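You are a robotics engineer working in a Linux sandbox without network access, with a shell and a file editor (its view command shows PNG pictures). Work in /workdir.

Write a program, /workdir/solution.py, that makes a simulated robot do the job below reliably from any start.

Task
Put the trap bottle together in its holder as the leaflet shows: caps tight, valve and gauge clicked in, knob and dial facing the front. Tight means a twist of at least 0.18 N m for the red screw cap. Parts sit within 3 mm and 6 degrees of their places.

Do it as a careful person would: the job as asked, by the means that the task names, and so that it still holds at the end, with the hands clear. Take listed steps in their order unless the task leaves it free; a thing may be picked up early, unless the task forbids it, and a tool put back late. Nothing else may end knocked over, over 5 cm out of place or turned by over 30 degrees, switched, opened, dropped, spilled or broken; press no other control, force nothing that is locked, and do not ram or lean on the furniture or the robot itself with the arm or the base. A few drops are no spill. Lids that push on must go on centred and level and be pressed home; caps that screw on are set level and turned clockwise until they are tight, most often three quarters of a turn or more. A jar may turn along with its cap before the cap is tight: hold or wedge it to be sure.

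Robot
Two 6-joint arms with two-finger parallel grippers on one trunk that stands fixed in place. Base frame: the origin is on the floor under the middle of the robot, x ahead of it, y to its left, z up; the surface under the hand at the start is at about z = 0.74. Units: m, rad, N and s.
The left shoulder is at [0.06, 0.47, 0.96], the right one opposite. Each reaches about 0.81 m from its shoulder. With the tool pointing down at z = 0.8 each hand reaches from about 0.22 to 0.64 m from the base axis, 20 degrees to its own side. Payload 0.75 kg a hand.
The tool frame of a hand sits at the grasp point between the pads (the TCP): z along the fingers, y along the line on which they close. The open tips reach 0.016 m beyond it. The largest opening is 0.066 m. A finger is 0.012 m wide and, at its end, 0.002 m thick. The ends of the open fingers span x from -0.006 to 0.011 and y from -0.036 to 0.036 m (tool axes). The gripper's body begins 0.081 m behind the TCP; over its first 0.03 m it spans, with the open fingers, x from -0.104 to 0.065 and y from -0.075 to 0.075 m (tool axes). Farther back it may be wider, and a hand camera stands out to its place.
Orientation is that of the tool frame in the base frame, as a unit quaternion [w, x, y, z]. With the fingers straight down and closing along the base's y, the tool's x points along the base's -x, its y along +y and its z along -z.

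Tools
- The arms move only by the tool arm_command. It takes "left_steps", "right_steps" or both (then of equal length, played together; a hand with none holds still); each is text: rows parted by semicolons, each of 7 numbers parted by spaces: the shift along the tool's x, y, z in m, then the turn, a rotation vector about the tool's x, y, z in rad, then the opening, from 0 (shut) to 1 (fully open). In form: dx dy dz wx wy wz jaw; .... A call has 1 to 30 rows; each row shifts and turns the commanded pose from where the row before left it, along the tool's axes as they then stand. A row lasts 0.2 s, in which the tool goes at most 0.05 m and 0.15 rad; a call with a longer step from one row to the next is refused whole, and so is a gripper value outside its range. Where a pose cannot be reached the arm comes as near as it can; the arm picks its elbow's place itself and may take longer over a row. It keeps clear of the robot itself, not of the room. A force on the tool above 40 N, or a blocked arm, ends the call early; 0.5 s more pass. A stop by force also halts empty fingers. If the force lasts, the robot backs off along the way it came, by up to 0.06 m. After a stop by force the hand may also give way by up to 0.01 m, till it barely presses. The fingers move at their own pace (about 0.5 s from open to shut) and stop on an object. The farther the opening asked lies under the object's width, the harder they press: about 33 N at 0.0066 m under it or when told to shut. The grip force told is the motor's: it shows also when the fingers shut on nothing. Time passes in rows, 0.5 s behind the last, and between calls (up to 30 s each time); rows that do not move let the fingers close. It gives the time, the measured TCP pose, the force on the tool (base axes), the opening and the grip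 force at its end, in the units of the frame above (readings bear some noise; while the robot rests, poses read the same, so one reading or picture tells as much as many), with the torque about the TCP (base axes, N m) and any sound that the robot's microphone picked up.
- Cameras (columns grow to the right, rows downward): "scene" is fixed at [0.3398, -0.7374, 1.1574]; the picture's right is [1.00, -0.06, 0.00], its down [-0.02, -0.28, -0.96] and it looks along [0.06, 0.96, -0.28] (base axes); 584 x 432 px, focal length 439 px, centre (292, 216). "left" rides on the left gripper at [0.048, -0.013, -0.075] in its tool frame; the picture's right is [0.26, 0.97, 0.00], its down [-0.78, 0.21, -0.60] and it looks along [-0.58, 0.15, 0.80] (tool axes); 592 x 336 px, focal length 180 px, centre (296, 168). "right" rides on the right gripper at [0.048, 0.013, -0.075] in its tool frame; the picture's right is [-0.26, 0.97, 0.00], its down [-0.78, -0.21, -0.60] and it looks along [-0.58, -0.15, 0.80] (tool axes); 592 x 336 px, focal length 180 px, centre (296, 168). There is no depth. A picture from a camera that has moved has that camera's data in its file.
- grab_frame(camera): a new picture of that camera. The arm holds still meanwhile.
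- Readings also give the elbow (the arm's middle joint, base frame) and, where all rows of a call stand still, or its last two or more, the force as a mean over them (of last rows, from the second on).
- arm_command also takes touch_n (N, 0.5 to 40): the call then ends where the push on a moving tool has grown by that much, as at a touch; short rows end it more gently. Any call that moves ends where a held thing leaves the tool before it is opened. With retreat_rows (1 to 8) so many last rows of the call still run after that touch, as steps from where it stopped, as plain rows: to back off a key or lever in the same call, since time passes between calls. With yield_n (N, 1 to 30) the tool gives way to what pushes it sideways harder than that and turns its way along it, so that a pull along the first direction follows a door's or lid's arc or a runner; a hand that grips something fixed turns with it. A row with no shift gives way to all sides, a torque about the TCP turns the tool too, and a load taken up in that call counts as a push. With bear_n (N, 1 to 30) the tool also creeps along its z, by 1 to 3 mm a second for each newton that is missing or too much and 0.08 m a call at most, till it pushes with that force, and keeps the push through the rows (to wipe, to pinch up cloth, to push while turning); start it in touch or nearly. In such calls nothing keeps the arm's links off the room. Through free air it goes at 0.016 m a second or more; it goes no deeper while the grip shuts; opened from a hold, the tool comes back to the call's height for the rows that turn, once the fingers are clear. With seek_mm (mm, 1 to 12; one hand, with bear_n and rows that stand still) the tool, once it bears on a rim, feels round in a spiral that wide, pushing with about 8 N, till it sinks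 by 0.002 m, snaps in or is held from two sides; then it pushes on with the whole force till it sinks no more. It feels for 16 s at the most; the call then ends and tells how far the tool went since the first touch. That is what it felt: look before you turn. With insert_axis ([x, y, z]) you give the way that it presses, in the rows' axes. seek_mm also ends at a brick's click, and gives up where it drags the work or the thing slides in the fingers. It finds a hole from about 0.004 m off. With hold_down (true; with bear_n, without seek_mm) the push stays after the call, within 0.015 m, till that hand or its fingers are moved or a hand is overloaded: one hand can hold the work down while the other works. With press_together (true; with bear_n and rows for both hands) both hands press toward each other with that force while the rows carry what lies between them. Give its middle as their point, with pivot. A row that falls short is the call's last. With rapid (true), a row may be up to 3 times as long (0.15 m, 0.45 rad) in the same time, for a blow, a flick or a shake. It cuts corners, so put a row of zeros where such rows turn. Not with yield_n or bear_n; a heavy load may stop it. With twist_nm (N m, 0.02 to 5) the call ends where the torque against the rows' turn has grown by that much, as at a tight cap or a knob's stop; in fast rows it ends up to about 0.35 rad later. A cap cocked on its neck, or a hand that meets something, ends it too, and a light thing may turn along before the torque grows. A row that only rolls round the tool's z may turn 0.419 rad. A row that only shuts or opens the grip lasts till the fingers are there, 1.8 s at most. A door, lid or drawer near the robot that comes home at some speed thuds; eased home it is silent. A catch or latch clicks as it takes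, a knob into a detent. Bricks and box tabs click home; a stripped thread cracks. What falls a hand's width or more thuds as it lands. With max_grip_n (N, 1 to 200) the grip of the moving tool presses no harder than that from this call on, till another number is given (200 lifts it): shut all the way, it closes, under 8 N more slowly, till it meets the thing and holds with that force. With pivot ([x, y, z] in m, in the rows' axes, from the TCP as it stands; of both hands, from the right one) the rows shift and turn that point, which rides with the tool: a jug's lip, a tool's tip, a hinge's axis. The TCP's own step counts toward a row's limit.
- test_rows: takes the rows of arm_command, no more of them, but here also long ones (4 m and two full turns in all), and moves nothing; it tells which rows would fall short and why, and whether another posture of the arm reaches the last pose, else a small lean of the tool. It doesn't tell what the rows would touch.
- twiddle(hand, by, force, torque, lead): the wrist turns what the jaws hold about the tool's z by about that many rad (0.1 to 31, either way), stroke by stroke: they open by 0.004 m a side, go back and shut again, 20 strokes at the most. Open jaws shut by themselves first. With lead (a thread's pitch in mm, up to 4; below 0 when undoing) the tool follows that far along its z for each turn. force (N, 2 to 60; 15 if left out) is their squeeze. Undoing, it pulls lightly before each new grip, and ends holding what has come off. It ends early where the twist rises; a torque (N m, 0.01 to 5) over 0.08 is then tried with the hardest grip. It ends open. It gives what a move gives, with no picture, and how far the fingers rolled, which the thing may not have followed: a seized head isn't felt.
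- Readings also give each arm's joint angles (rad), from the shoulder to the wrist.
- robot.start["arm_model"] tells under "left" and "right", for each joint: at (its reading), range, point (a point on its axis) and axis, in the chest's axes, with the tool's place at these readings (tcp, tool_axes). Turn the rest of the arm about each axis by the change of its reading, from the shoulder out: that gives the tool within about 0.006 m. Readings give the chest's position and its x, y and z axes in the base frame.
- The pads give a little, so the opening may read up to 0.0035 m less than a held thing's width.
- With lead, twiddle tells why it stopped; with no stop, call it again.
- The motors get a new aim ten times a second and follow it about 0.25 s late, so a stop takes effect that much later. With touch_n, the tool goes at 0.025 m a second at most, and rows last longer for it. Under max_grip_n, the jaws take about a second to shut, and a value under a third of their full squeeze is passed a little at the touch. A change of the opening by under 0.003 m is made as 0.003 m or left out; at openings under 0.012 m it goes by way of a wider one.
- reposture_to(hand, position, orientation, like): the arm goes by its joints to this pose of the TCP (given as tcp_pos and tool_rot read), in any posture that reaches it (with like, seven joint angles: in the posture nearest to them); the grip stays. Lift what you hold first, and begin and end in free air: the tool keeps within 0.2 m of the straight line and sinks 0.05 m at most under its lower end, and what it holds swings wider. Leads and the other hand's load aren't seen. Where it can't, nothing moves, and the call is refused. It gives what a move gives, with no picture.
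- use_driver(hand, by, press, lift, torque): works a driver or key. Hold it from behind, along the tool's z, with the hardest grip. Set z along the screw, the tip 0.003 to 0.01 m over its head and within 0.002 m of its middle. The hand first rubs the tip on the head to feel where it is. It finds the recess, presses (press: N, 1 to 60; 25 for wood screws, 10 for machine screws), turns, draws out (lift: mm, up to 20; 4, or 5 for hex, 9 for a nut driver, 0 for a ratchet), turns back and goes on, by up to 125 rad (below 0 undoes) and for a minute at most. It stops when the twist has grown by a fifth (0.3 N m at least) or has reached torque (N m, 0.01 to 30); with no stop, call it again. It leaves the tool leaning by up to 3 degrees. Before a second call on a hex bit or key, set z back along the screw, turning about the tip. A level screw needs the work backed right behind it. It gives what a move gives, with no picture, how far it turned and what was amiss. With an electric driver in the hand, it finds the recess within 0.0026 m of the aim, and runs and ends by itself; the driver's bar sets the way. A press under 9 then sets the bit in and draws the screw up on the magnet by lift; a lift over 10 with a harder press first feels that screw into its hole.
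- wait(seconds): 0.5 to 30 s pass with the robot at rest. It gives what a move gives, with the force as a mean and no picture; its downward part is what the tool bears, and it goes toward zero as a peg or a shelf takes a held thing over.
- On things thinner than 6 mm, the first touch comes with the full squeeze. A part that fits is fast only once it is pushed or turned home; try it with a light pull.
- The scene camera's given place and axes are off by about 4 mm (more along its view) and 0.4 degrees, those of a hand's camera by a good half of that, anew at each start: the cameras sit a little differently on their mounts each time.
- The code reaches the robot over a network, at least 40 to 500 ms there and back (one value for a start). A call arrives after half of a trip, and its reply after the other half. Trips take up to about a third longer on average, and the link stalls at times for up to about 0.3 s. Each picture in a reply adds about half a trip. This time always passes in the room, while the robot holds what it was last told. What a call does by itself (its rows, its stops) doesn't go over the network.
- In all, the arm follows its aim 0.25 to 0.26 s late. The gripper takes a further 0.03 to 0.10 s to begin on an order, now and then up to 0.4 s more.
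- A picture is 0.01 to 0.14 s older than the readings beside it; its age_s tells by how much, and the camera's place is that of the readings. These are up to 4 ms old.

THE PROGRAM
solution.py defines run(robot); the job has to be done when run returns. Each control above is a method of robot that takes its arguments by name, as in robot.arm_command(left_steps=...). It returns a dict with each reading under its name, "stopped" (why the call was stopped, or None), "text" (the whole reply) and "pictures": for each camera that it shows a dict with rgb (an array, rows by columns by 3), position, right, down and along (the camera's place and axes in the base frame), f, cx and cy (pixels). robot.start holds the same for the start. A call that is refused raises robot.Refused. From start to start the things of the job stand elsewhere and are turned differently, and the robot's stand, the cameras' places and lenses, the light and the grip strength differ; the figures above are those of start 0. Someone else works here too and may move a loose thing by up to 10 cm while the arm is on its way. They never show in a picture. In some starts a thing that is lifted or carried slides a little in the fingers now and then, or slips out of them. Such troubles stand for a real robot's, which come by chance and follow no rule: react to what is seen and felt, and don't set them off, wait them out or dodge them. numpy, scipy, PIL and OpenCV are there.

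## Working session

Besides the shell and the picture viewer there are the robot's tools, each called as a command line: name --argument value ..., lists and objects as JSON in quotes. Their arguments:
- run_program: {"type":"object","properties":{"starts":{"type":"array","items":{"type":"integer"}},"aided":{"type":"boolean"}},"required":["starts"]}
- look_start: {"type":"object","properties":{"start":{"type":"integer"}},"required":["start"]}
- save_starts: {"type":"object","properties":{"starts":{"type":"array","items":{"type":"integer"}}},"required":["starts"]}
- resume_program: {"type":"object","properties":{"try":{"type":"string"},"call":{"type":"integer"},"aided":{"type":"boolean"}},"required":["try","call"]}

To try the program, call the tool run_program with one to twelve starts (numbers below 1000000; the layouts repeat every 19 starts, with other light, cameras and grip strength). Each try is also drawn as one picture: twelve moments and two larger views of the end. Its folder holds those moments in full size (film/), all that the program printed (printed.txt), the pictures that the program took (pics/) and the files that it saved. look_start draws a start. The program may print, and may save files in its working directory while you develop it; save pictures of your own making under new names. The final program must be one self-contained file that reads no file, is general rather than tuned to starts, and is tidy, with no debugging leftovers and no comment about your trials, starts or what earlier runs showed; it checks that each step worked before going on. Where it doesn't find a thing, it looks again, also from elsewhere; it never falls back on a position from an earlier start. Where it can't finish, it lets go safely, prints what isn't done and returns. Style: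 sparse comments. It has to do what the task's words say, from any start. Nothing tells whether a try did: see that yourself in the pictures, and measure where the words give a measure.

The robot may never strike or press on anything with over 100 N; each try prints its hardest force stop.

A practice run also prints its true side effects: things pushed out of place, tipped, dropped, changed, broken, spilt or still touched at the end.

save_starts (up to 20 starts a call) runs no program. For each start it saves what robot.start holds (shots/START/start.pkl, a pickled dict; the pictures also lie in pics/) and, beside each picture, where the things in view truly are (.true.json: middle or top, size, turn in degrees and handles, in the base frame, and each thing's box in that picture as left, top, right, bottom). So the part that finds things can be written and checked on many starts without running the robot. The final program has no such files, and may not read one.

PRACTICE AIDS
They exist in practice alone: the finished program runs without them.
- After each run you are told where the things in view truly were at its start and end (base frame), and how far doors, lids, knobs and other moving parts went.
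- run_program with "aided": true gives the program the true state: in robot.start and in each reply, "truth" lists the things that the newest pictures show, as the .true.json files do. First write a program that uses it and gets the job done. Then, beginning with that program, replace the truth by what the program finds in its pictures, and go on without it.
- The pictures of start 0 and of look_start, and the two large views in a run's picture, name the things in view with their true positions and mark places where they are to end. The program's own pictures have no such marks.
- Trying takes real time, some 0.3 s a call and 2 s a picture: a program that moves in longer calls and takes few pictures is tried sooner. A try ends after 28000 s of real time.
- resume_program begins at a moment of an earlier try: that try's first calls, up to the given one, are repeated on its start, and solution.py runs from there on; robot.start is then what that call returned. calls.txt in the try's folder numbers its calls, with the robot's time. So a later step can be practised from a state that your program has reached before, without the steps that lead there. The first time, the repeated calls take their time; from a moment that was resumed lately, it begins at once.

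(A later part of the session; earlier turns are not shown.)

View /workdir/v/g1.png

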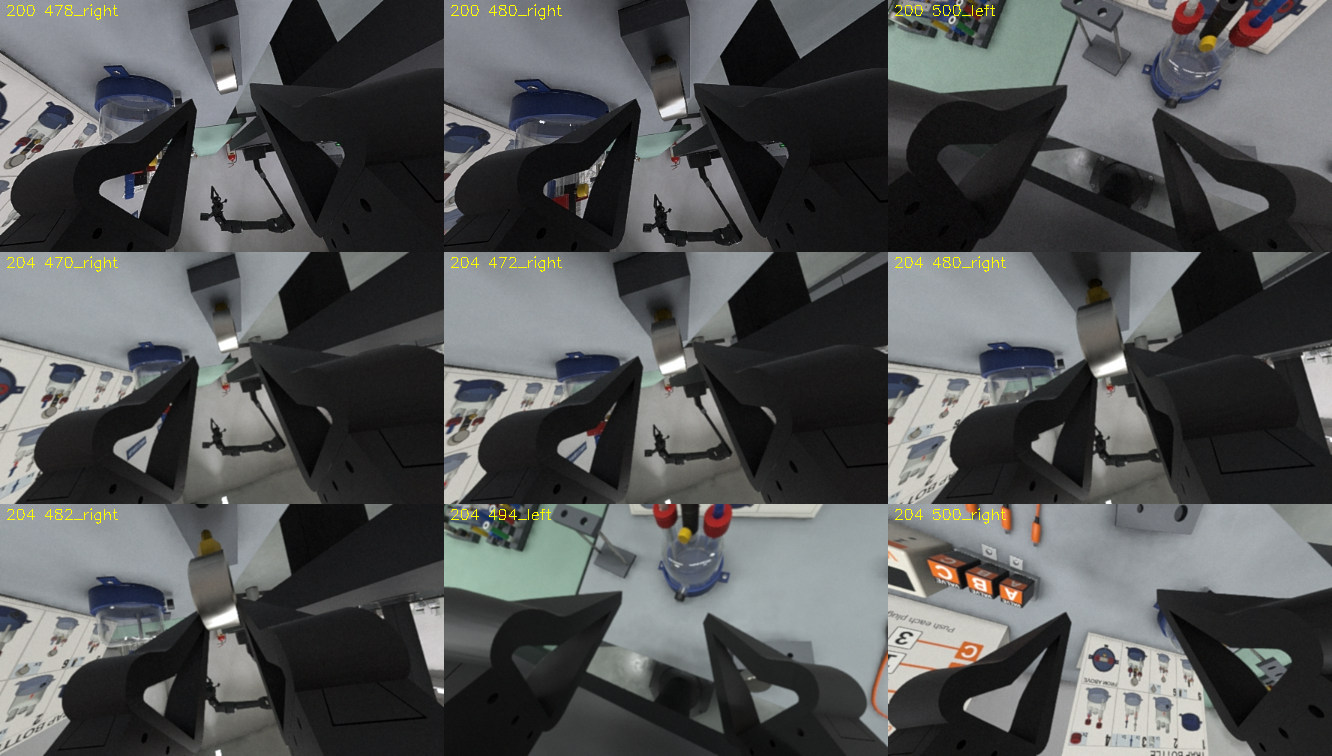

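View /workdir/v/g2.png

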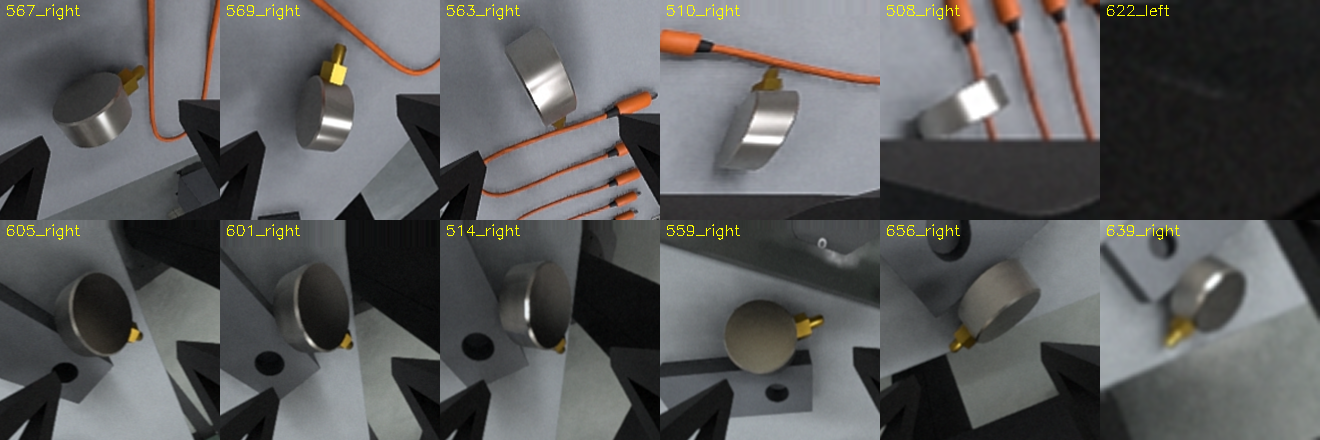

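```bash
cd /workdir; sed -n '1,151p;200,342p' src/d_sight.py
```

```text
# ---------------------------------------------------------------- pictures

BLUR, GAMMA, FAINT = 0.6, 1.8, 0.04
VIEW_SIGMA = np.array([0.0004] * 3 + [0.002] * 3)


def sample(image, pixels):
    flat = np.clip(pixels - 0.5, -100, 2000).astype(np.float32).reshape(-1, 2)
    rows = np.resize(flat, (len(flat) // 1000 + 1, 1000, 2))
    values = cv2.remap(image, rows, None, cv2.INTER_LINEAR).reshape((-1,) + image.shape[2:])
    return values[:len(flat)].reshape(pixels.shape[:-1] + image.shape[2:])


def grid(span, step):
    ticks = np.arange(-int(span / step), int(span / step) + 1) * step
    return np.stack(np.meshgrid(ticks, ticks), -1).reshape(-1, 2)


def ramp(x, low, high):
    return np.clip((x - low) / (high - low), 0, 1)


def grain_of(image):
    """The direction of edges, by doubled angles, nearly regardless of their contrast."""
    dy, dx = np.gradient(image, axis=(0, 1))
    grain = np.stack([(dx * dx - dy * dy).sum(2), 2 * (dx * dy).sum(2)], -1)
    power = norm(grain, axis=2)
    return grain / (0.5 * power + 0.5 * cv2.dilate(power, np.ones((3, 3))) + FAINT ** 2)[..., None]


def in_sight(points, eye, bodies):
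    seen = np.ones(len(points), bool)
    for body, M in bodies:
        if seen.any():
            seen[seen] = ~body.hides(apply(inv(M), points[seen]), apply(inv(M), eye))
    return seen


class View:
    """A hand camera's picture and where the hands were."""

    def __init__(self, arm, picture, arms):
        self.arm, self.f, self.centre = arm, picture["f"], np.array([picture["cx"], picture["cy"]])
        arm.q = inverse(inv(arm.shoulder) @ camera_pose(picture) @ inv(arm.mount))[0]
        self.hands = {a: (a.q, a.gap) for a in arms}
        self.slip = SAME
        self.update()
        rgb = picture["rgb"].astype(np.float32)
        grey = rgb[(rgb.min(2) > 70) & (rgb.max(2) < 235) & (np.ptp(rgb, axis=2) < 0.3 * rgb.max(2))]
        rgb /= np.median(grey, 0) if len(grey) > 500 else 150
        self.light = cv2.GaussianBlur(rgb ** GAMMA, (0, 0), BLUR)
        rgb = cv2.GaussianBlur(rgb, (0, 0), BLUR)
        self.size = np.array(rgb.shape[1::-1])
        self.image = np.log(rgb + 0.25).astype(np.float32)
        self.grain = grain_of(self.image)
        r, g, b = np.moveaxis(np.log(rgb + 0.08), 2, 0)
        self.masks = {"blue": ramp(b - np.maximum(r, g), 0.12, 0.3),
                      "red": ramp(r - g, 0.25, 0.5) * ramp(b - g, -0.3, -0.15),
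                      "yellow": ramp(g - b, 0.3, 0.6) * ramp(g - r, -0.5, -0.35) * ramp(r - g, -0.1, 0.0),
                      "black": ramp(rgb.max(2), 0.62, 0.42), "white": ramp(rgb.min(2), 0.5, 0.9),
                      "bright": ramp(rgb.min(2), 1.05, 1.25)}
        self.masks = {k: m.astype(np.float32) for k, m in self.masks.items()}

    def mounted(self, errors=None):
        return self.arm.tool_at(self.hands[self.arm][0], errors) @ self.arm.eye(errors)

    def update(self):
        self.camera = self.mounted() @ self.slip
        self.eye = self.camera[:3, 3]

    def pose(self, thing):
        """Where a thing was when the picture was taken."""
        if thing.parent is None:
            return thing.local
        if isinstance(thing.parent, Thing):
            return self.pose(thing.parent) @ thing.local
        return thing.parent.tool_at(self.hands[thing.parent][0]) @ thing.local

    def project(self, points):
        p = (points - self.eye) @ self.camera[:3, :3]
        return p[..., :2] / np.maximum(p[..., 2:], 1e-3) * self.f + self.centre

    def shows(self, points, things=()):
        pixels = self.project(points)
        seen = ((pixels > 3) & (pixels < self.size - 3)).all(1)
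        hands = [(hand_body(a.hand, round(gap * 1000) + 1, a is self.arm), a.tool_at(q))
                 for a, (q, gap) in self.hands.items()]
        seen[seen] = in_sight(points[seen], self.eye, hands + [(t.body, self.pose(t)) for t in things])
        return seen

    def outline(self, thing, things):
        """A thing's visible edges: points, their pixels, normals and lengths in the picture, and which are glass."""
        M = self.pose(thing)
        points, steps, glass = thing.body.edges(apply(inv(M), self.eye))
        points, steps = apply(M, points), steps @ M[:3, :3].T
        seen = self.shows(points, things)
        points, pixels = points[seen], self.project(points[seen])
        along = (self.project(points + 0.01 * steps[seen]) - pixels) * 100
        length = norm(along, axis=1) + 1e-9
        return points, pixels, along[:, ::-1] * [-1, 1] / length[:, None], np.minimum(length, 4), glass[seen]

    def edge_near(self, pixels, normals, reach):
        """Offset and contrast of the best edge within reach of each pixel, along its normal."""
        s = np.arange(-np.ceil(2 * reach) - 2, np.ceil(2 * reach) + 3) / 2
        profile = sample(self.light, pixels[:, None] + normals[:, None] * s[:, None])
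        profile /= 2.1 * profile.mean((1, 2), keepdims=True) + 0.15
        g, s = norm(profile[:, 2:] - profile[:, :-2], axis=-1), s[2:-2]
        peaks = np.minimum(g[:, 1:-1], 0.3) * ((g[:, 1:-1] >= g[:, 2:]) & (g[:, 1:-1] > g[:, :-2]))
        i, k = np.arange(len(g)), (np.sqrt(peaks) * np.exp(-(s / reach) ** 2)).argmax(1)
        a, b, c = g[i, k], g[i, k + 1], g[i, k + 2]
        return s[k] + np.clip(0.25 * (a - c) / np.minimum(a - 2 * b + c, -1e-6), -0.25, 0.25), peaks[i, k]

    def support(self, pixels, normals, length):
        """How much of the edges' length runs along the picture's grain, for one or many placings."""
        x, y = normals.T
        grain = sample(self.grain, pixels)
        return grain[..., 0] @ (length * (x * x - y * y)) + grain[..., 1] @ (length * 2 * x * y)

    def match(self, thing, things, reach):
        """Finds a thing's edges: its glass and the rest each as a whole within reach, then edge by edge."""
        points, pixels, normals, length, glass = self.outline(thing, things)
        moves, move = grid(reach, 0.7), np.zeros_like(pixels)
        for kind in (glass, ~glass):
            move[kind] = moves[(self.support(pixels[kind] + moves[:, None], normals[kind], length[kind])
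                                * (1 - 0.2 * (moves ** 2).sum(1) / (reach + 0.1) ** 2)).argmax()]
        offset, contrast = self.edge_near(pixels + move, normals, 1.5 + 0.15 * reach)
        offset += (normals * move).sum(1)
        weight = length * np.where(glass, 0.5 * ramp(contrast, 0.02, 0.07), ramp(contrast, 0.03, 0.15))
        return points, normals, offset, weight


# ---------------------------------------------------------------- fitting

def adjoint(M):
    A = np.kron(np.eye(2), M[:3, :3])
    A[:3, 3:] = np.cross(M[:3, 3], M[:3, :3].T).T
    return A


def flat(position, angle):
    """Freedom to slide and turn on a level surface."""
    return np.array([position, position, 1e-5, 1e-5, 1e-5, angle])


def axes_of(thing):
    """A thing's freedom is given in its parent's axes, and about the TCP if it is held."""
    return adjoint(thing.local) if isinstance(thing.parent, Arm) else np.kron(np.eye(2), thing.local[:3, :3])


def agreement(views, thing, things):
    """The share of a thing's visible edges that the pictures bear out, and their length in pixels."""
    good = total = 1e-9
    for view in views:
        _, pixels, normals, length, _ = view.outline(thing, things)
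        good += view.support(pixels, normals, length)
        total += length.sum()
    return good / total, total


def votes(views, colour, points, things=()):
    """The share of the views that show a colour at each point."""
    hits, counts = np.zeros(len(points)), np.full(len(points), 0.7)
    for view in views:
        seen = view.shows(points, things)
        hits[seen] += sample(view.masks[colour], view.project(points[seen]))
        counts += seen
    return hits / counts


def peaks(views, colour, height, size, count, things=()):
    """The likeliest places on the bench for a coloured patch of some size."""
    step = max(size / 5, 0.003)
    x, y = np.meshgrid(np.arange(0.22, 0.72, step), np.arange(-0.42, 0.56, step))
    points = np.stack([x.ravel(), y.ravel(), np.full(x.size, TABLE + height)], 1)
    share = cv2.GaussianBlur(votes(views, colour, points, things).reshape(x.shape), (0, 0), 0.4 * size / step).ravel()
    found = []
    while len(found) < count and share.max() > 0.1:
        found.append(points[share.argmax()])
        share[norm(points - found[-1], axis=1) < max(1.6 * size, 0.025)] = 0
    return found


def match_blue(view, thing, things, reach):
    """Where a blue thing lies in a picture as a whole, even if that is far from where it is expected."""
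    points = apply(thing.pose, thing.body.skin[::4])
    pixels, shifts = view.project(points), grid(reach, reach / 20)
    nearness = np.exp(-(shifts ** 2).sum(1) / (3 * reach) ** 2)
    share = sample(view.masks["blue"], pixels + shifts[:, None]).mean(1) * nearness
    best = shifts[share > share.max() - 0.01].mean(0)
    weight = 5 * ramp(share.max(), 0.4, 0.8) * ramp(view.shows(points).mean(), 0.6, 0.95)
    return np.tile(points.mean(0), (2, 1)), np.eye(2), best, np.full(2, weight)


CELL = 0.002
BENCH_X, BENCH_Y = np.meshgrid(np.arange(0.19, 0.76, CELL), np.arange(-0.46, 0.62, CELL))


def plan(views, height, colour):
    """The pictures' grain and one of their colours laid on a level plane; what is at that height adds up."""
    points = np.stack([BENCH_X, BENCH_Y, 0 * BENCH_X + TABLE + height], -1)
    total, count = 0, 1.5
    for view in views:
        coarse = points[::4, ::4]
        seen = view.shows(coarse.reshape(-1, 3)) & (norm(coarse - view.eye, axis=2) < 0.5).ravel()
        seen = cv2.erode(seen.reshape(coarse.shape[:2]).astype(np.float32), None)
        seen = cv2.resize(seen, points.shape[1::-1])[..., None]
        pixels = view.project(points)
        tint = sample(view.masks[colour], pixels) if colour in view.masks else np.ones(BENCH_X.shape)
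        total, count = total + seen * np.dstack([grain_of(sample(view.image, pixels)), tint]), count + seen
    return cv2.GaussianBlur(total / count, (0, 0), 0.7)


def places(views, family, rest, heights, yaws):
    """The likeliest places and yaws on the bench for a thing, with what sits in it, that rests in a given way."""
    edges = []
    for thing in family:
        M = rest @ inv(family[0].pose) @ thing.pose
        for side in (-1, 1):
            points, steps, _ = thing.body.edges(apply(inv(M), np.array([0.001, 0.001, side])))
            edges.append(np.c_[apply(M, points), steps @ M[:3, :3].T])
    edges = np.vstack(edges)
    colour = family[0].body.shapes[0].colour
    layers = [(plan(views, h, colour), edges[np.abs(edges[:, 2] - h) < 0.0035]) for h in heights]
    scores = np.zeros((len(yaws),) + BENCH_X.shape)
    for score, yaw in zip(scores, yaws):
        for grain, layer in layers:
            points, steps = apply(turn(2, yaw), layer[:, :3]), apply(turn(2, yaw), layer[:, 3:])
            length, angle = norm(steps[:, :2], axis=1), 2 * np.arctan2(steps[:, 1], steps[:, 0])
            cells = np.round(points[:, :2] / CELL).astype(int)
            half = np.abs(cells).max()
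            for k, part in enumerate((np.cos(angle), np.sin(angle))):
                kernel = np.zeros((2 * half + 1, 2 * half + 1), np.float32)
                np.add.at(kernel, (cells[:, 1] + half, cells[:, 0] + half), -part * length / length.sum())
                score += cv2.filter2D(grain[..., k], -1, kernel, borderType=cv2.BORDER_CONSTANT)
    best = scores.max(0) * ramp(cv2.GaussianBlur(layers[0][0][..., 2], (0, 0), 3), 0, 0.3)
    while best.max() > 0.05:
        at = np.unravel_index(best.argmax(), best.shape)
        yield standing(BENCH_X[at], BENCH_Y[at], yaws[scores[:, at[0], at[1]].argmax()])
        best[np.hypot(BENCH_X - BENCH_X[at], BENCH_Y - BENCH_Y[at]) < 0.02] = 0


def colour_share(views, family, things):
    """How much of the coloured surface that should show has its colour."""
    good, total = 1.0, 2.0
    for view, thing in itertools.product(views, family):
        for shape in thing.body.shapes:
            if shape.colour in view.masks:
                points = apply(view.pose(thing), 0.8 * shape.skin + 0.2 * shape.skin.mean(0))
                points = points[view.shows(apply(view.pose(thing), shape.skin), things)]
                good, total = good + sample(view.masks[shape.colour], view.project(points)).sum(), total + len(points)
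    return good / total


def likeness(views, family, things):
    shares, lengths = np.transpose([agreement(views, t, things) for t in family])
    return shares @ lengths / (lengths.sum() + 15) * (0.4 + 0.6 * colour_share(views, family, things))


def gauge_signs(views, gauge):
    """A lying gauge has nearly the same edges whichever way it lies; its bright dial and brass stem tell more."""
    upward = np.sign(gauge.pose[2, 0])
    dial_up = votes(views, "bright", apply(gauge.pose, DIAL * [upward, 1, 1])).mean() > 0.55
    brass = votes(views, "yellow", apply(gauge.pose, BRASS)).mean()
    return (1 if dial_up == (upward > 0) else 0.5) * (0.8 + 0.4 * brass)


def best_views(views, thing, count):
    points = apply(thing.pose, thing.body.skin[::7])
    return sorted(views, key=lambda v: -v.shows(points).mean() ** 2 / norm(v.eye - points.mean(0)))[:count]


def rate(views, thing, candidates):
    """How well each of many local poses, not far from a thing's present one, lies on the pictures' grain."""
    good, total = 0, 30
    for view in views:
        M = view.pose(thing)
        eye = apply(inv(M), view.eye)
        points, steps, _ = thing.body.edges(eye)
        keep = np.flatnonzero(~thing.body.hides(points, eye))
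        keep = keep[::len(keep) // 300 + 1]
        poses = M @ inv(thing.local) @ candidates
        a, b = [view.project(p @ poses[:, :3, :3].transpose(0, 2, 1) + poses[:, None, :3, 3])
                for p in (points[keep], points[keep] + 0.1 * steps[keep])]
        x, y = np.moveaxis(10 * (b - a), -1, 0)
        length = np.hypot(x, y) + 1e-9
        weight = np.minimum(length, 4) * ((a > 0) & (a < view.size)).all(-1)
        grain = sample(cv2.GaussianBlur(view.grain, (0, 0), 1.2), a)
        good += (weight * (grain[..., 0] * (y * y - x * x) - grain[..., 1] * 2 * x * y) / length ** 2).sum(1)
        total += weight.sum(1)
    return good / total
```

```bash
cd /workdir; wc -l src/*.py; cat src/c_shapes.py
```

```text
  118 src/a_kin.py
  160 src/b_arm.py
  231 src/c_shapes.py
  361 src/d_sight.py
  218 src/e_plan.py
  769 src/f_job.py
 1857 total


# ---------------------------------------------------------------- shapes

SAME = np.eye(4)
FORWARD = turn(1, PI / 2)
SKIN = 0.0003


def strokes(ends, spacing=0.003):
    """Points along straight edges, and the stretch of edge that each stands for."""
    points, steps = [], []
    for a, b in np.asarray(ends, float):
        n = int(np.clip(norm(b - a) / spacing, 2, 24))
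        points.append(a + (b - a) * ((np.arange(n) + 0.5) / n)[:, None])
        steps.append(np.tile((b - a) / n, (n, 1)))
    return np.vstack(points), np.vstack(steps)


def circle(r, z, spacing=0.003):
    n = int(np.clip(2 * PI * r / spacing, 16, 90))
    a = (np.arange(n) + 0.5) * 2 * PI / n
    x, y = r * np.cos(a), r * np.sin(a)
    return np.stack([x, y, 0 * a + z], 1), np.stack([-y, x, 0 * a], 1) * 2 * PI / n


class Round:
    """A cylinder along its frame's z. Edges: t(op), b(ottom), s(ides), h(ole at the top), f(oot of the hole)."""

    def __init__(self, r, z0, z1, shows="tbs", hole=0.0, at=SAME, colour=None):
        self.r, self.z0, self.z1, self.shows, self.hole, self.at, self.colour = r, z0, z1, shows, hole, at, colour
        self.back = inv(at)
        rims = {"t": (r, z1), "b": (r, z0), "h": (hole, z1), "f": (hole, z0)}
        self.rims = [circle(*rims[k]) for k in shows if k in rims]
        spacing = max(0.006, r / 5)
        rings = [circle(r, z, spacing)[0] for z in np.linspace(z0, z1, min(int((z1 - z0) / spacing) + 3, 14))]
        rings += [circle((r + hole) / 2, z, spacing)[0] for z in (z0, z1)]
        self.skin = apply(at, np.vstack(rings))

    def edges(self, eye):
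        found = list(self.rims)
        e = apply(self.back, eye)
        if "s" in self.shows and np.hypot(*e[:2]) > 1.05 * self.r:
            a = np.arctan2(e[1], e[0]) + np.arccos(self.r / np.hypot(*e[:2])) * np.array([-1, 1])
            found.append(strokes([[(x, y, self.z0), (x, y, self.z1)]
                                  for x, y in zip(self.r * np.cos(a), self.r * np.sin(a))]))
        return [(apply(self.at, p), s @ self.at[:3, :3].T) for p, s in found]

    def hides(self, points, eye):
        p = apply(self.back, points)
        d = apply(self.back, eye) - p + 1e-9
        ends = (np.array([[self.z0 + SKIN], [self.z1 - SKIN]]) - p[:, 2]) / d[:, 2]
        lo, hi = np.maximum(ends.min(0), 0), np.minimum(ends.max(0), 1)
        a, b, c = (d[:, :2] ** 2).sum(1), (p[:, :2] * d[:, :2]).sum(1), (p[:, :2] ** 2).sum(1)

        def within(r):
            half = np.sqrt(np.maximum(b * b - a * (c - r * r), 0))
            return np.maximum(np.minimum(hi, (half - b) / a) - np.maximum(lo, (-half - b) / a), 0)

        return within(self.r - SKIN) - (within(self.hole + SKIN) if self.hole else 0) > 1e-4

    def distance(self, points):
        p = apply(self.back, points)
        r = np.hypot(p[..., 0], p[..., 1])
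        side = np.maximum(r - self.r, self.hole - r) if self.hole else r - self.r
        end = np.maximum(p[..., 2] - self.z1, self.z0 - p[..., 2])
        return np.where(np.minimum(side, end) > 0, np.hypot(side, end), np.maximum(side, end))


class Notched(Round):
    """A ring with a slot at its front and a bevel inside its top."""

    def __init__(self, r, height, hole, half, colour):
        super().__init__(r, 0, height, "tbs", hole, colour=colour)
        self.half = half
        self.rims = [(p[~self.in_slot(p)], s[~self.in_slot(p)]) for p, s in self.rims + [circle(hole, height - 0.0026)]]
        inner, outer = np.sqrt(hole ** 2 - half ** 2), np.sqrt(r ** 2 - half ** 2)
        for y in (-half, half):
            corners = [(inner, y, FLOOR), (inner, y, height - 0.002), (outer, y, height), (outer, y, FLOOR)]
            self.rims.append(strokes(list(zip(corners, corners[1:])), 0.002))
        self.skin = self.skin[~self.in_slot(self.skin)]

    def in_slot(self, p):
        return (p[:, 0] > 0) & (np.abs(p[:, 1]) < self.half) & (p[:, 2] > FLOOR)


class Block:
    """The hull of rectangles (z, x0, x1, y0, y1) stacked along z."""

    def __init__(self, *sections, colour=None):
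        self.colour = colour
        rings = np.array([[(x0, y0, z), (x1, y0, z), (x1, y1, z), (x0, y1, z)] for z, x0, x1, y0, y1 in sections])
        self.planes = np.unique(ConvexHull(rings.reshape(-1, 3)).equations.round(6), axis=0)
        ends = [(ring[k - 1], ring[k]) for ring in rings for k in range(4)]
        ends += [(a[k], b[k]) for a, b in zip(rings, rings[1:]) for k in range(4)]
        self.lines = strokes(ends)
        self.skin = np.vstack([strokes(ends, 0.008)[0], rings.reshape(-1, 3)])

    def edges(self, eye):
        return [self.lines]

    def hides(self, points, eye):
        p = points @ self.planes[:, :3].T + self.planes[:, 3] + SKIN
        e = self.planes[:, :3] @ eye + self.planes[:, 3] + SKIN
        t = p / (p - e + 1e-12)
        return np.where(p > 0, np.where(e > 0, 2, t), 0).max(1) < np.where((p <= 0) & (e > 0), t, 1).min(1)

    def distance(self, points):
        return (points @ self.planes[:, :3].T + self.planes[:, 3]).max(-1)


class Dome(Block):
    """Milky glass turned from a profile of (radius, height); only its outline shows."""

    def __init__(self, *profile):
        self.colour = "glass"
        a = np.arange(96) * 2 * PI / 96
        self.rings = np.array([np.stack([r * np.cos(a), r * np.sin(a), 0 * a + z], 1) for r, z in profile])
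        self.planes = np.unique(ConvexHull(self.rings[:, ::4].reshape(-1, 3)).equations.round(6), axis=0)
        self.skin = np.vstack([*self.rings[:, ::3], *np.linspace(self.rings[1, ::3], self.rings[2, ::3], 6)[1:-1]])

    def edges(self, eye):
        points = self.rings.reshape(-1, 3)
        rays = (points - eye) @ np.linalg.svd((points.mean(0) - eye)[None])[2].T
        loop = points[cv2.convexHull((rays[:, 1:] / rays[:, :1]).astype(np.float32), returnPoints=False).ravel()]
        loop = np.vstack([loop, loop[0]])
        way = np.r_[0, np.cumsum(norm(np.diff(loop, axis=0), axis=1))]
        loop = np.stack([np.interp(np.linspace(0, way[-1], 130), way, c) for c in loop.T], 1)
        return [((loop[1:] + loop[:-1]) / 2, np.diff(loop, axis=0))]


def box(x0, x1, y0, y1, z0, z1, colour=None):
    return Block((z0, x0, x1, y0, y1), (z1, x0, x1, y0, y1), colour=colour)


class Body:
    """Shapes that move as one."""

    def __init__(self, *shapes):
        self.shapes = shapes
        self.skin = np.vstack([s.skin for s in shapes])
        self.middle = (self.skin.min(0) + self.skin.max(0)) / 2
        self.radius = norm(self.skin - self.middle, axis=1).max()

    def edges(self, eye):
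        found = [(p, s, np.full(len(p), shape.colour == "glass")) for shape in self.shapes for p, s in shape.edges(eye)]
        return [np.concatenate(column) for column in zip(*found)]

    def hides(self, points, eye):
        d = points - eye
        t = np.clip(d @ (self.middle - eye) / (d * d).sum(1), 0, 1)
        hidden = norm(eye + d * t[:, None] - self.middle, axis=1) < self.radius
        if hidden.any():
            hidden[hidden] = np.any([s.hides(points[hidden], eye) for s in self.shapes], 0)
        return hidden

    def distance(self, points):
        return np.min([s.distance(points) for s in self.shapes], 0)

    def resting(self, turned, middle=None):
        """Its pose on level ground when turned in some way, with a point of it over the origin."""
        x, y, _ = apply(turned, self.middle if middle is None else np.array(middle))
        return shift(-x, -y, -apply(turned, self.skin)[:, 2].min()) @ turned


# ---------------------------------------------------------------- the parts; x is each one's front

NECK_Y, NECK_TOP, MIDDLE_TOP, FLOOR = 0.0375, 0.140, 0.116, 0.006
VALVE_TOP, STAND_TOP, BLOCK_TOP = 0.050, 0.132, 0.026

HOLDER = Body(Notched(0.0648, 0.035, 0.0578, 0.012, "blue"), Round(0.0578, 0, FLOOR, "t", colour="blue"),
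              *[box(-0.0124, 0.0124, y - 0.011, y + 0.011, 0, 0.002, "blue") for y in (-0.0749, 0.0749)],
              *[Round(0.0045, 0.002, 0.0045, "t", at=shift(y=y)) for y in (-0.0755, 0.0755)])
BOTTLE = Body(Dome((0.0545, 0), (0.0557, 0.002), (0.0557, 0.068), (0.0547, 0.0755), (0.0516, 0.0825),
                   (0.0467, 0.0885), (0.0404, 0.0931), (0.0329, 0.096), (0.025, 0.097)),
              Round(0.0135, 0.098, MIDDLE_TOP, "ts", colour="glass"),
              *[Round(0.012, 0.092, NECK_TOP, "ts", at=shift(y=y), colour="glass") for y in (-NECK_Y, NECK_Y)],
              Round(0.0114, 0.069, 0.083, at=shift(z=0.019) @ FORWARD, colour="black"))
STAND = Body(box(-0.0348, 0.0348, -0.055, 0.055, 0, 0.0066),
             box(-0.0178, 0.0178, -0.0548, 0.0548, 0.1222, STAND_TOP - 0.0003),
             *[Round(0.0038, 0.0066, 0.122, "s", at=shift(y=y)) for y in (-0.048, 0.048)])
BLOCK = Body(box(-0.025, 0.025, -0.065, 0.065, 0, BLOCK_TOP))
CAP = Body(Round(0.0167, 0.0006, 0.0188, "tbsf", 0.0135, colour="red"),
           Round(0.014, 0.0165, 0.0188, "h", 0.0067, colour="red"))
VALVE = Body(Round(0.0118, 0, VALVE_TOP, "tbsh", 0.0047, colour="black"), Round(0.009, -0.017, 0, "bs", colour="white"),
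             Round(0.0088, 0.0178, 0.028, at=shift(z=0.0114) @ FORWARD, colour="yellow"))
GAUGE = Body(Round(0.0239, -0.0104, 0.0102, at=shift(z=0.033) @ FORWARD), Round(0.0077, 0, 0.009, "s"),
             Round(0.0039, -0.011, 0, "bs"))
DIAL, BRASS = circle(0.013, 0.0102)[0][:, ::-1] + 0.033 * UP, np.outer(np.linspace(-0.009, 0.006, 12), UP)


def tube(length, colour):
    return Body(Round(0.0115, 0, 0.002, "t", colour=colour), Round(0.0057, 0.002, 0.037, "s", colour=colour),
                Round(0.005, 0.037, 0.040, "th", 0.003, colour=colour), Round(0.007, -0.005, 0, "s", colour=colour),
                Round(0.0039, -length, -0.008, "bs", colour=colour))


LONG_TUBE, SHORT_TUBE = tube(0.118, "white"), tube(0.032, "blue")


@functools.lru_cache(None)
def hand_body(hand, gap_mm, fingers_only=False):
    g, y = gap_mm / 2000, 0.013 * SIDE[hand]
    fingers = [Block(*[(z, x0, x1, s * g, s * (g + thick)) for z, x0, x1, thick in
                       ((0.016, -0.006, 0.007, 0.002), (-0.05, -0.03, 0.03, 0.027), (-0.078, -0.023, 0.023, 0.031))])
               for s in (-1, 1)]
    if fingers_only:
        return Body(*fingers)
    return Body(*fingers, box(-0.025, 0.025, -0.075, 0.075, -0.104, -0.077),
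                box(0.02, 0.066, y - 0.012, y + 0.012, -0.1, -0.076), box(-0.125, -0.038, -0.025, 0.025, -0.14, -0.098),
                box(-0.038, 0.02, -0.028, 0.028, -0.14, -0.104), Round(0.037, -0.25, -0.14))


class Thing:
    """A body that stands by itself, sits in another thing or is held by an arm."""

    doubt, lost, store = 1.0, False, None

    def __init__(self, name, body, looks=None, parent=None, local=None):
        self.name, self.body, self.looks, self.parent, self.local = name, body, looks, parent, local

    @property
    def pose(self):
        return self.local if self.parent is None else self.parent.pose @ self.local

    def lineage(self):
        return [self] + (self.parent.lineage() if isinstance(self.parent, Thing) else [self.parent])

    def attach(self, parent):
        self.local = self.pose if parent is None else inv(parent.pose) @ self.pose
        self.parent = parent
```

```bash
cd /workdir; cat src/d_sight.py
```

```text
# ---------------------------------------------------------------- pictures

BLUR, GAMMA, FAINT = 0.6, 1.8, 0.04
VIEW_SIGMA = np.array([0.0004] * 3 + [0.002] * 3)


def sample(image, pixels):
    flat = np.clip(pixels - 0.5, -100, 2000).astype(np.float32).reshape(-1, 2)
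    rows = np.resize(flat, (len(flat) // 1000 + 1, 1000, 2))
    values = cv2.remap(image, rows, None, cv2.INTER_LINEAR).reshape((-1,) + image.shape[2:])
    return values[:len(flat)].reshape(pixels.shape[:-1] + image.shape[2:])


def grid(span, step):
    ticks = np.arange(-int(span / step), int(span / step) + 1) * step
    return np.stack(np.meshgrid(ticks, ticks), -1).reshape(-1, 2)


def ramp(x, low, high):
    return np.clip((x - low) / (high - low), 0, 1)


def grain_of(image):
    """The direction of edges, by doubled angles, nearly regardless of their contrast."""
    dy, dx = np.gradient(image, axis=(0, 1))
    grain = np.stack([(dx * dx - dy * dy).sum(2), 2 * (dx * dy).sum(2)], -1)
    power = norm(grain, axis=2)
    return grain / (0.5 * power + 0.5 * cv2.dilate(power, np.ones((3, 3))) + FAINT ** 2)[..., None]


def in_sight(points, eye, bodies):
    seen = np.ones(len(points), bool)
    for body, M in bodies:
        if seen.any():
            seen[seen] = ~body.hides(apply(inv(M), points[seen]), apply(inv(M), eye))
    return seen


class View:
    """A hand camera's picture and where the hands were."""

    def __init__(self, arm, picture, arms):
        self.arm, self.f, self.centre = arm, picture["f"], np.array([picture["cx"], picture["cy"]])
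        arm.q = inverse(inv(arm.shoulder) @ camera_pose(picture) @ inv(arm.mount))[0]
        self.hands = {a: (a.q, a.gap) for a in arms}
        self.slip = SAME
        self.update()
        rgb = picture["rgb"].astype(np.float32)
        grey = rgb[(rgb.min(2) > 70) & (rgb.max(2) < 235) & (np.ptp(rgb, axis=2) < 0.3 * rgb.max(2))]
        rgb /= np.median(grey, 0) if len(grey) > 500 else 150
        self.light = cv2.GaussianBlur(rgb ** GAMMA, (0, 0), BLUR)
        rgb = cv2.GaussianBlur(rgb, (0, 0), BLUR)
        self.size = np.array(rgb.shape[1::-1])
        self.image = np.log(rgb + 0.25).astype(np.float32)
        self.grain = grain_of(self.image)
        r, g, b = np.moveaxis(np.log(rgb + 0.08), 2, 0)
        self.masks = {"blue": ramp(b - np.maximum(r, g), 0.12, 0.3),
                      "red": ramp(r - g, 0.25, 0.5) * ramp(b - g, -0.3, -0.15),
                      "yellow": ramp(g - b, 0.3, 0.6) * ramp(g - r, -0.5, -0.35) * ramp(r - g, -0.1, 0.0),
                      "black": ramp(rgb.max(2), 0.62, 0.42), "white": ramp(rgb.min(2), 0.5, 0.9),
                      "bright": ramp(rgb.min(2), 1.05, 1.25)}
        self.masks = {k: m.astype(np.float32) for k, m in self.masks.items()}

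    def mounted(self, errors=None):
        return self.arm.tool_at(self.hands[self.arm][0], errors) @ self.arm.eye(errors)

    def update(self):
        self.camera = self.mounted() @ self.slip
        self.eye = self.camera[:3, 3]

    def pose(self, thing):
        """Where a thing was when the picture was taken."""
        if thing.parent is None:
            return thing.local
        if isinstance(thing.parent, Thing):
            return self.pose(thing.parent) @ thing.local
        return thing.parent.tool_at(self.hands[thing.parent][0]) @ thing.local

    def project(self, points):
        p = (points - self.eye) @ self.camera[:3, :3]
        return p[..., :2] / np.maximum(p[..., 2:], 1e-3) * self.f + self.centre

    def shows(self, points, things=()):
        pixels = self.project(points)
        seen = ((pixels > 3) & (pixels < self.size - 3)).all(1)
        hands = [(hand_body(a.hand, round(gap * 1000) + 1, a is self.arm), a.tool_at(q))
                 for a, (q, gap) in self.hands.items()]
        seen[seen] = in_sight(points[seen], self.eye, hands + [(t.body, self.pose(t)) for t in things])
        return seen

    def outline(self, thing, things):
        """A thing's visible edges: points, their pixels, normals and lengths in the picture, and which are glass."""
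        M = self.pose(thing)
        points, steps, glass = thing.body.edges(apply(inv(M), self.eye))
        points, steps = apply(M, points), steps @ M[:3, :3].T
        seen = self.shows(points, things)
        points, pixels = points[seen], self.project(points[seen])
        along = (self.project(points + 0.01 * steps[seen]) - pixels) * 100
        length = norm(along, axis=1) + 1e-9
        return points, pixels, along[:, ::-1] * [-1, 1] / length[:, None], np.minimum(length, 4), glass[seen]

    def edge_near(self, pixels, normals, reach):
        """Offset and contrast of the best edge within reach of each pixel, along its normal."""
        s = np.arange(-np.ceil(2 * reach) - 2, np.ceil(2 * reach) + 3) / 2
        profile = sample(self.light, pixels[:, None] + normals[:, None] * s[:, None])
        profile /= 2.1 * profile.mean((1, 2), keepdims=True) + 0.15
        g, s = norm(profile[:, 2:] - profile[:, :-2], axis=-1), s[2:-2]
        peaks = np.minimum(g[:, 1:-1], 0.3) * ((g[:, 1:-1] >= g[:, 2:]) & (g[:, 1:-1] > g[:, :-2]))
        i, k = np.arange(len(g)), (np.sqrt(peaks) * np.exp(-(s / reach) ** 2)).argmax(1)
        a, b, c = g[i, k], g[i, k + 1], g[i, k + 2]
        return s[k] + np.clip(0.25 * (a - c) / np.minimum(a - 2 * b + c, -1e-6), -0.25, 0.25), peaks[i, k]

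    def support(self, pixels, normals, length):
        """How much of the edges' length runs along the picture's grain, for one or many placings."""
        x, y = normals.T
        grain = sample(self.grain, pixels)
        return grain[..., 0] @ (length * (x * x - y * y)) + grain[..., 1] @ (length * 2 * x * y)

    def match(self, thing, things, reach):
        """Finds a thing's edges: its glass and the rest each as a whole within reach, then edge by edge."""
        points, pixels, normals, length, glass = self.outline(thing, things)
        moves, move = grid(reach, 0.7), np.zeros_like(pixels)
        for kind in (glass, ~glass):
            move[kind] = moves[(self.support(pixels[kind] + moves[:, None], normals[kind], length[kind])
                                * (1 - 0.2 * (moves ** 2).sum(1) / (reach + 0.1) ** 2)).argmax()]
        offset, contrast = self.edge_near(pixels + move, normals, 1.5 + 0.15 * reach)
        offset += (normals * move).sum(1)
        weight = length * np.where(glass, 0.5 * ramp(contrast, 0.02, 0.07), ramp(contrast, 0.03, 0.15))
        return points, normals, offset, weight


# ---------------------------------------------------------------- fitting

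def adjoint(M):
    A = np.kron(np.eye(2), M[:3, :3])
    A[:3, 3:] = np.cross(M[:3, 3], M[:3, :3].T).T
    return A


def flat(position, angle):
    """Freedom to slide and turn on a level surface."""
    return np.array([position, position, 1e-5, 1e-5, 1e-5, angle])


def axes_of(thing):
    """A thing's freedom is given in its parent's axes, and about the TCP if it is held."""
    return adjoint(thing.local) if isinstance(thing.parent, Arm) else np.kron(np.eye(2), thing.local[:3, :3])


def fit(views, things, loose, reaches, calibrate=(), match=View.match, others=None):
    """Moves the loose things, and the errors of the arms to calibrate, till the models lie on the pictures' edges."""
    sigmas = {**loose, **{a: ARM_SIGMA for a in calibrate}, **{v: VIEW_SIGMA for v in views}}
    ends = np.cumsum([len(s) for s in sigmas.values()])
    slots = {key: slice(end - len(s), end) for (key, s), end in zip(sigmas.items(), ends)}
    scales = [(axes_of(key) if key in loose else np.eye(len(s))) / s[:, None] for key, s in sigmas.items()]
    prior = block_diag(*[S.T @ S for S in scales])
    first = {t: t.local for t in loose}
    for reach in reaches:
        blocks = []
        for view in views:
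            base = np.zeros((6, len(prior)))
            base[:, slots[view]] = -adjoint(view.camera)
            if view.arm in calibrate:
                back = inv(view.mounted())
                base[:, slots[view.arm]] = -1e6 * np.transpose(
                    [untwist(view.mounted(view.arm.errors + d) @ back) for d in np.eye(18) * 1e-6])
            for thing in things:
                points, normals, offset, weight = match(view, thing, others or things, reach)
                if weight.sum() > 1:
                    B = base.copy()
                    for t in set(thing.lineage()) & set(loose):
                        B[:, slots[t]] = adjoint(view.pose(t))
                    p = (points - view.eye) @ view.camera[:3, :3]
                    g = np.c_[normals, -(normals * p[:, :2]).sum(1) / p[:, 2]] * view.f / p[:, 2:]
                    g = g @ view.camera[:3, :3].T
                    blocks.append((np.c_[g, np.cross(points, g)], B, offset, weight))
        now = np.concatenate([untwist(inv(first[t]) @ t.local) for t in loose] + [a.errors for a in calibrate]
                             + [untwist(v.slip) for v in views])
        step = np.zeros(len(prior))
        noise = 0.5 + 0.1 * reach
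        for scale in np.geomspace(2 * reach + 1, noise, 7):
            H, pull = prior, -prior @ now
            for G, B, offset, weight in blocks:
                w = weight / (1 + ((G @ (B @ step) - offset) / scale) ** 2) ** 2 / (2 * noise) ** 2
                H, pull = H + B.T @ (G.T * w @ G) @ B, pull + B.T @ (G.T @ (w * offset))
            step = np.linalg.solve(H, pull)
        for t in loose:
            t.local = t.local @ twist(step[slots[t]])
        for arm in calibrate:
            arm.errors = arm.errors + step[slots[arm]]
        for view in views:
            view.slip = view.slip @ twist(step[slots[view]])
            view.update()
    spread = np.sqrt(np.diag(inv(H)))
    return {key: spread[slot] for key, slot in slots.items()}


def agreement(views, thing, things):
    """The share of a thing's visible edges that the pictures bear out, and their length in pixels."""
    good = total = 1e-9
    for view in views:
        _, pixels, normals, length, _ = view.outline(thing, things)
        good += view.support(pixels, normals, length)
        total += length.sum()
    return good / total, total


def votes(views, colour, points, things=()):
    """The share of the views that show a colour at each point."""
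    hits, counts = np.zeros(len(points)), np.full(len(points), 0.7)
    for view in views:
        seen = view.shows(points, things)
        hits[seen] += sample(view.masks[colour], view.project(points[seen]))
        counts += seen
    return hits / counts


def peaks(views, colour, height, size, count, things=()):
    """The likeliest places on the bench for a coloured patch of some size."""
    step = max(size / 5, 0.003)
    x, y = np.meshgrid(np.arange(0.22, 0.72, step), np.arange(-0.42, 0.56, step))
    points = np.stack([x.ravel(), y.ravel(), np.full(x.size, TABLE + height)], 1)
    share = cv2.GaussianBlur(votes(views, colour, points, things).reshape(x.shape), (0, 0), 0.4 * size / step).ravel()
    found = []
    while len(found) < count and share.max() > 0.1:
        found.append(points[share.argmax()])
        share[norm(points - found[-1], axis=1) < max(1.6 * size, 0.025)] = 0
    return found


def match_blue(view, thing, things, reach):
    """Where a blue thing lies in a picture as a whole, even if that is far from where it is expected."""
    points = apply(thing.pose, thing.body.skin[::4])
    pixels, shifts = view.project(points), grid(reach, reach / 20)
    nearness = np.exp(-(shifts ** 2).sum(1) / (3 * reach) ** 2)
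    share = sample(view.masks["blue"], pixels + shifts[:, None]).mean(1) * nearness
    best = shifts[share > share.max() - 0.01].mean(0)
    weight = 5 * ramp(share.max(), 0.4, 0.8) * ramp(view.shows(points).mean(), 0.6, 0.95)
    return np.tile(points.mean(0), (2, 1)), np.eye(2), best, np.full(2, weight)


CELL = 0.002
BENCH_X, BENCH_Y = np.meshgrid(np.arange(0.19, 0.76, CELL), np.arange(-0.46, 0.62, CELL))


def plan(views, height, colour):
    """The pictures' grain and one of their colours laid on a level plane; what is at that height adds up."""
    points = np.stack([BENCH_X, BENCH_Y, 0 * BENCH_X + TABLE + height], -1)
    total, count = 0, 1.5
    for view in views:
        coarse = points[::4, ::4]
        seen = view.shows(coarse.reshape(-1, 3)) & (norm(coarse - view.eye, axis=2) < 0.5).ravel()
        seen = cv2.erode(seen.reshape(coarse.shape[:2]).astype(np.float32), None)
        seen = cv2.resize(seen, points.shape[1::-1])[..., None]
        pixels = view.project(points)
        tint = sample(view.masks[colour], pixels) if colour in view.masks else np.ones(BENCH_X.shape)
        total, count = total + seen * np.dstack([grain_of(sample(view.image, pixels)), tint]), count + seen
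    return cv2.GaussianBlur(total / count, (0, 0), 0.7)


def places(views, family, rest, heights, yaws):
    """The likeliest places and yaws on the bench for a thing, with what sits in it, that rests in a given way."""
    edges = []
    for thing in family:
        M = rest @ inv(family[0].pose) @ thing.pose
        for side in (-1, 1):
            points, steps, _ = thing.body.edges(apply(inv(M), np.array([0.001, 0.001, side])))
            edges.append(np.c_[apply(M, points), steps @ M[:3, :3].T])
    edges = np.vstack(edges)
    colour = family[0].body.shapes[0].colour
    layers = [(plan(views, h, colour), edges[np.abs(edges[:, 2] - h) < 0.0035]) for h in heights]
    scores = np.zeros((len(yaws),) + BENCH_X.shape)
    for score, yaw in zip(scores, yaws):
        for grain, layer in layers:
            points, steps = apply(turn(2, yaw), layer[:, :3]), apply(turn(2, yaw), layer[:, 3:])
            length, angle = norm(steps[:, :2], axis=1), 2 * np.arctan2(steps[:, 1], steps[:, 0])
            cells = np.round(points[:, :2] / CELL).astype(int)
            half = np.abs(cells).max()
            for k, part in enumerate((np.cos(angle), np.sin(angle))):
                kernel = np.zeros((2 * half + 1, 2 * half + 1), np.float32)
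                np.add.at(kernel, (cells[:, 1] + half, cells[:, 0] + half), -part * length / length.sum())
                score += cv2.filter2D(grain[..., k], -1, kernel, borderType=cv2.BORDER_CONSTANT)
    best = scores.max(0) * ramp(cv2.GaussianBlur(layers[0][0][..., 2], (0, 0), 3), 0, 0.3)
    while best.max() > 0.05:
        at = np.unravel_index(best.argmax(), best.shape)
        yield standing(BENCH_X[at], BENCH_Y[at], yaws[scores[:, at[0], at[1]].argmax()])
        best[np.hypot(BENCH_X - BENCH_X[at], BENCH_Y - BENCH_Y[at]) < 0.02] = 0


def colour_share(views, family, things):
    """How much of the coloured surface that should show has its colour."""
    good, total = 1.0, 2.0
    for view, thing in itertools.product(views, family):
        for shape in thing.body.shapes:
            if shape.colour in view.masks:
                points = apply(view.pose(thing), 0.8 * shape.skin + 0.2 * shape.skin.mean(0))
                points = points[view.shows(apply(view.pose(thing), shape.skin), things)]
                good, total = good + sample(view.masks[shape.colour], view.project(points)).sum(), total + len(points)
    return good / total


def likeness(views, family, things):
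    shares, lengths = np.transpose([agreement(views, t, things) for t in family])
    return shares @ lengths / (lengths.sum() + 15) * (0.4 + 0.6 * colour_share(views, family, things))


def gauge_signs(views, gauge):
    """A lying gauge has nearly the same edges whichever way it lies; its bright dial and brass stem tell more."""
    upward = np.sign(gauge.pose[2, 0])
    dial_up = votes(views, "bright", apply(gauge.pose, DIAL * [upward, 1, 1])).mean() > 0.55
    brass = votes(views, "yellow", apply(gauge.pose, BRASS)).mean()
    return (1 if dial_up == (upward > 0) else 0.5) * (0.8 + 0.4 * brass)


def best_views(views, thing, count):
    points = apply(thing.pose, thing.body.skin[::7])
    return sorted(views, key=lambda v: -v.shows(points).mean() ** 2 / norm(v.eye - points.mean(0)))[:count]


def rate(views, thing, candidates):
    """How well each of many local poses, not far from a thing's present one, lies on the pictures' grain."""
    good, total = 0, 30
    for view in views:
        M = view.pose(thing)
        eye = apply(inv(M), view.eye)
        points, steps, _ = thing.body.edges(eye)
        keep = np.flatnonzero(~thing.body.hides(points, eye))
        keep = keep[::len(keep) // 300 + 1]
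        poses = M @ inv(thing.local) @ candidates
        a, b = [view.project(p @ poses[:, :3, :3].transpose(0, 2, 1) + poses[:, None, :3, 3])
                for p in (points[keep], points[keep] + 0.1 * steps[keep])]
        x, y = np.moveaxis(10 * (b - a), -1, 0)
        length = np.hypot(x, y) + 1e-9
        weight = np.minimum(length, 4) * ((a > 0) & (a < view.size)).all(-1)
        grain = sample(cv2.GaussianBlur(view.grain, (0, 0), 1.2), a)
        good += (weight * (grain[..., 0] * (y * y - x * x) - grain[..., 1] * 2 * x * y) / length ** 2).sum(1)
        total += weight.sum(1)
    return good / total


def hunt(views, thing, things, candidates, freedom, count=10):
    """Keeps a thing's pose unless one of many candidates fits the pictures clearly better; returns its likeness."""
    scores = rate(views, thing, candidates)
    marks = candidates[:, :3] @ np.c_[thing.body.middle + 0.7 * thing.body.radius * np.eye(3), np.ones(3)].T
    starts, found = [thing.local], []
    for _ in range(count):
        starts.append(candidates[scores.argmax()])
        scores[norm(marks - marks[scores.argmax()], axis=1).max(1) < 0.004] = -1
    for thing.local in starts:
        for reaches in ([4, 2], [2, 0])[:1 + bool(found)]:
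            fit(views, [thing], {thing: freedom}, reaches, others=things)
        found.append((likeness(views, [thing], things), thing.local))
    score, best = max(found, key=lambda f: f[0])
    if score < 1.15 * found[0][0] + 0.03:
        score, best = found[0][0], starts[0]
    else:  # dev
        note("hunt", thing.name, [round(float(f[0]), 2) for f in found], untwist(inv(starts[0]) @ best) * 1e3)
    thing.local = best
    return score
```

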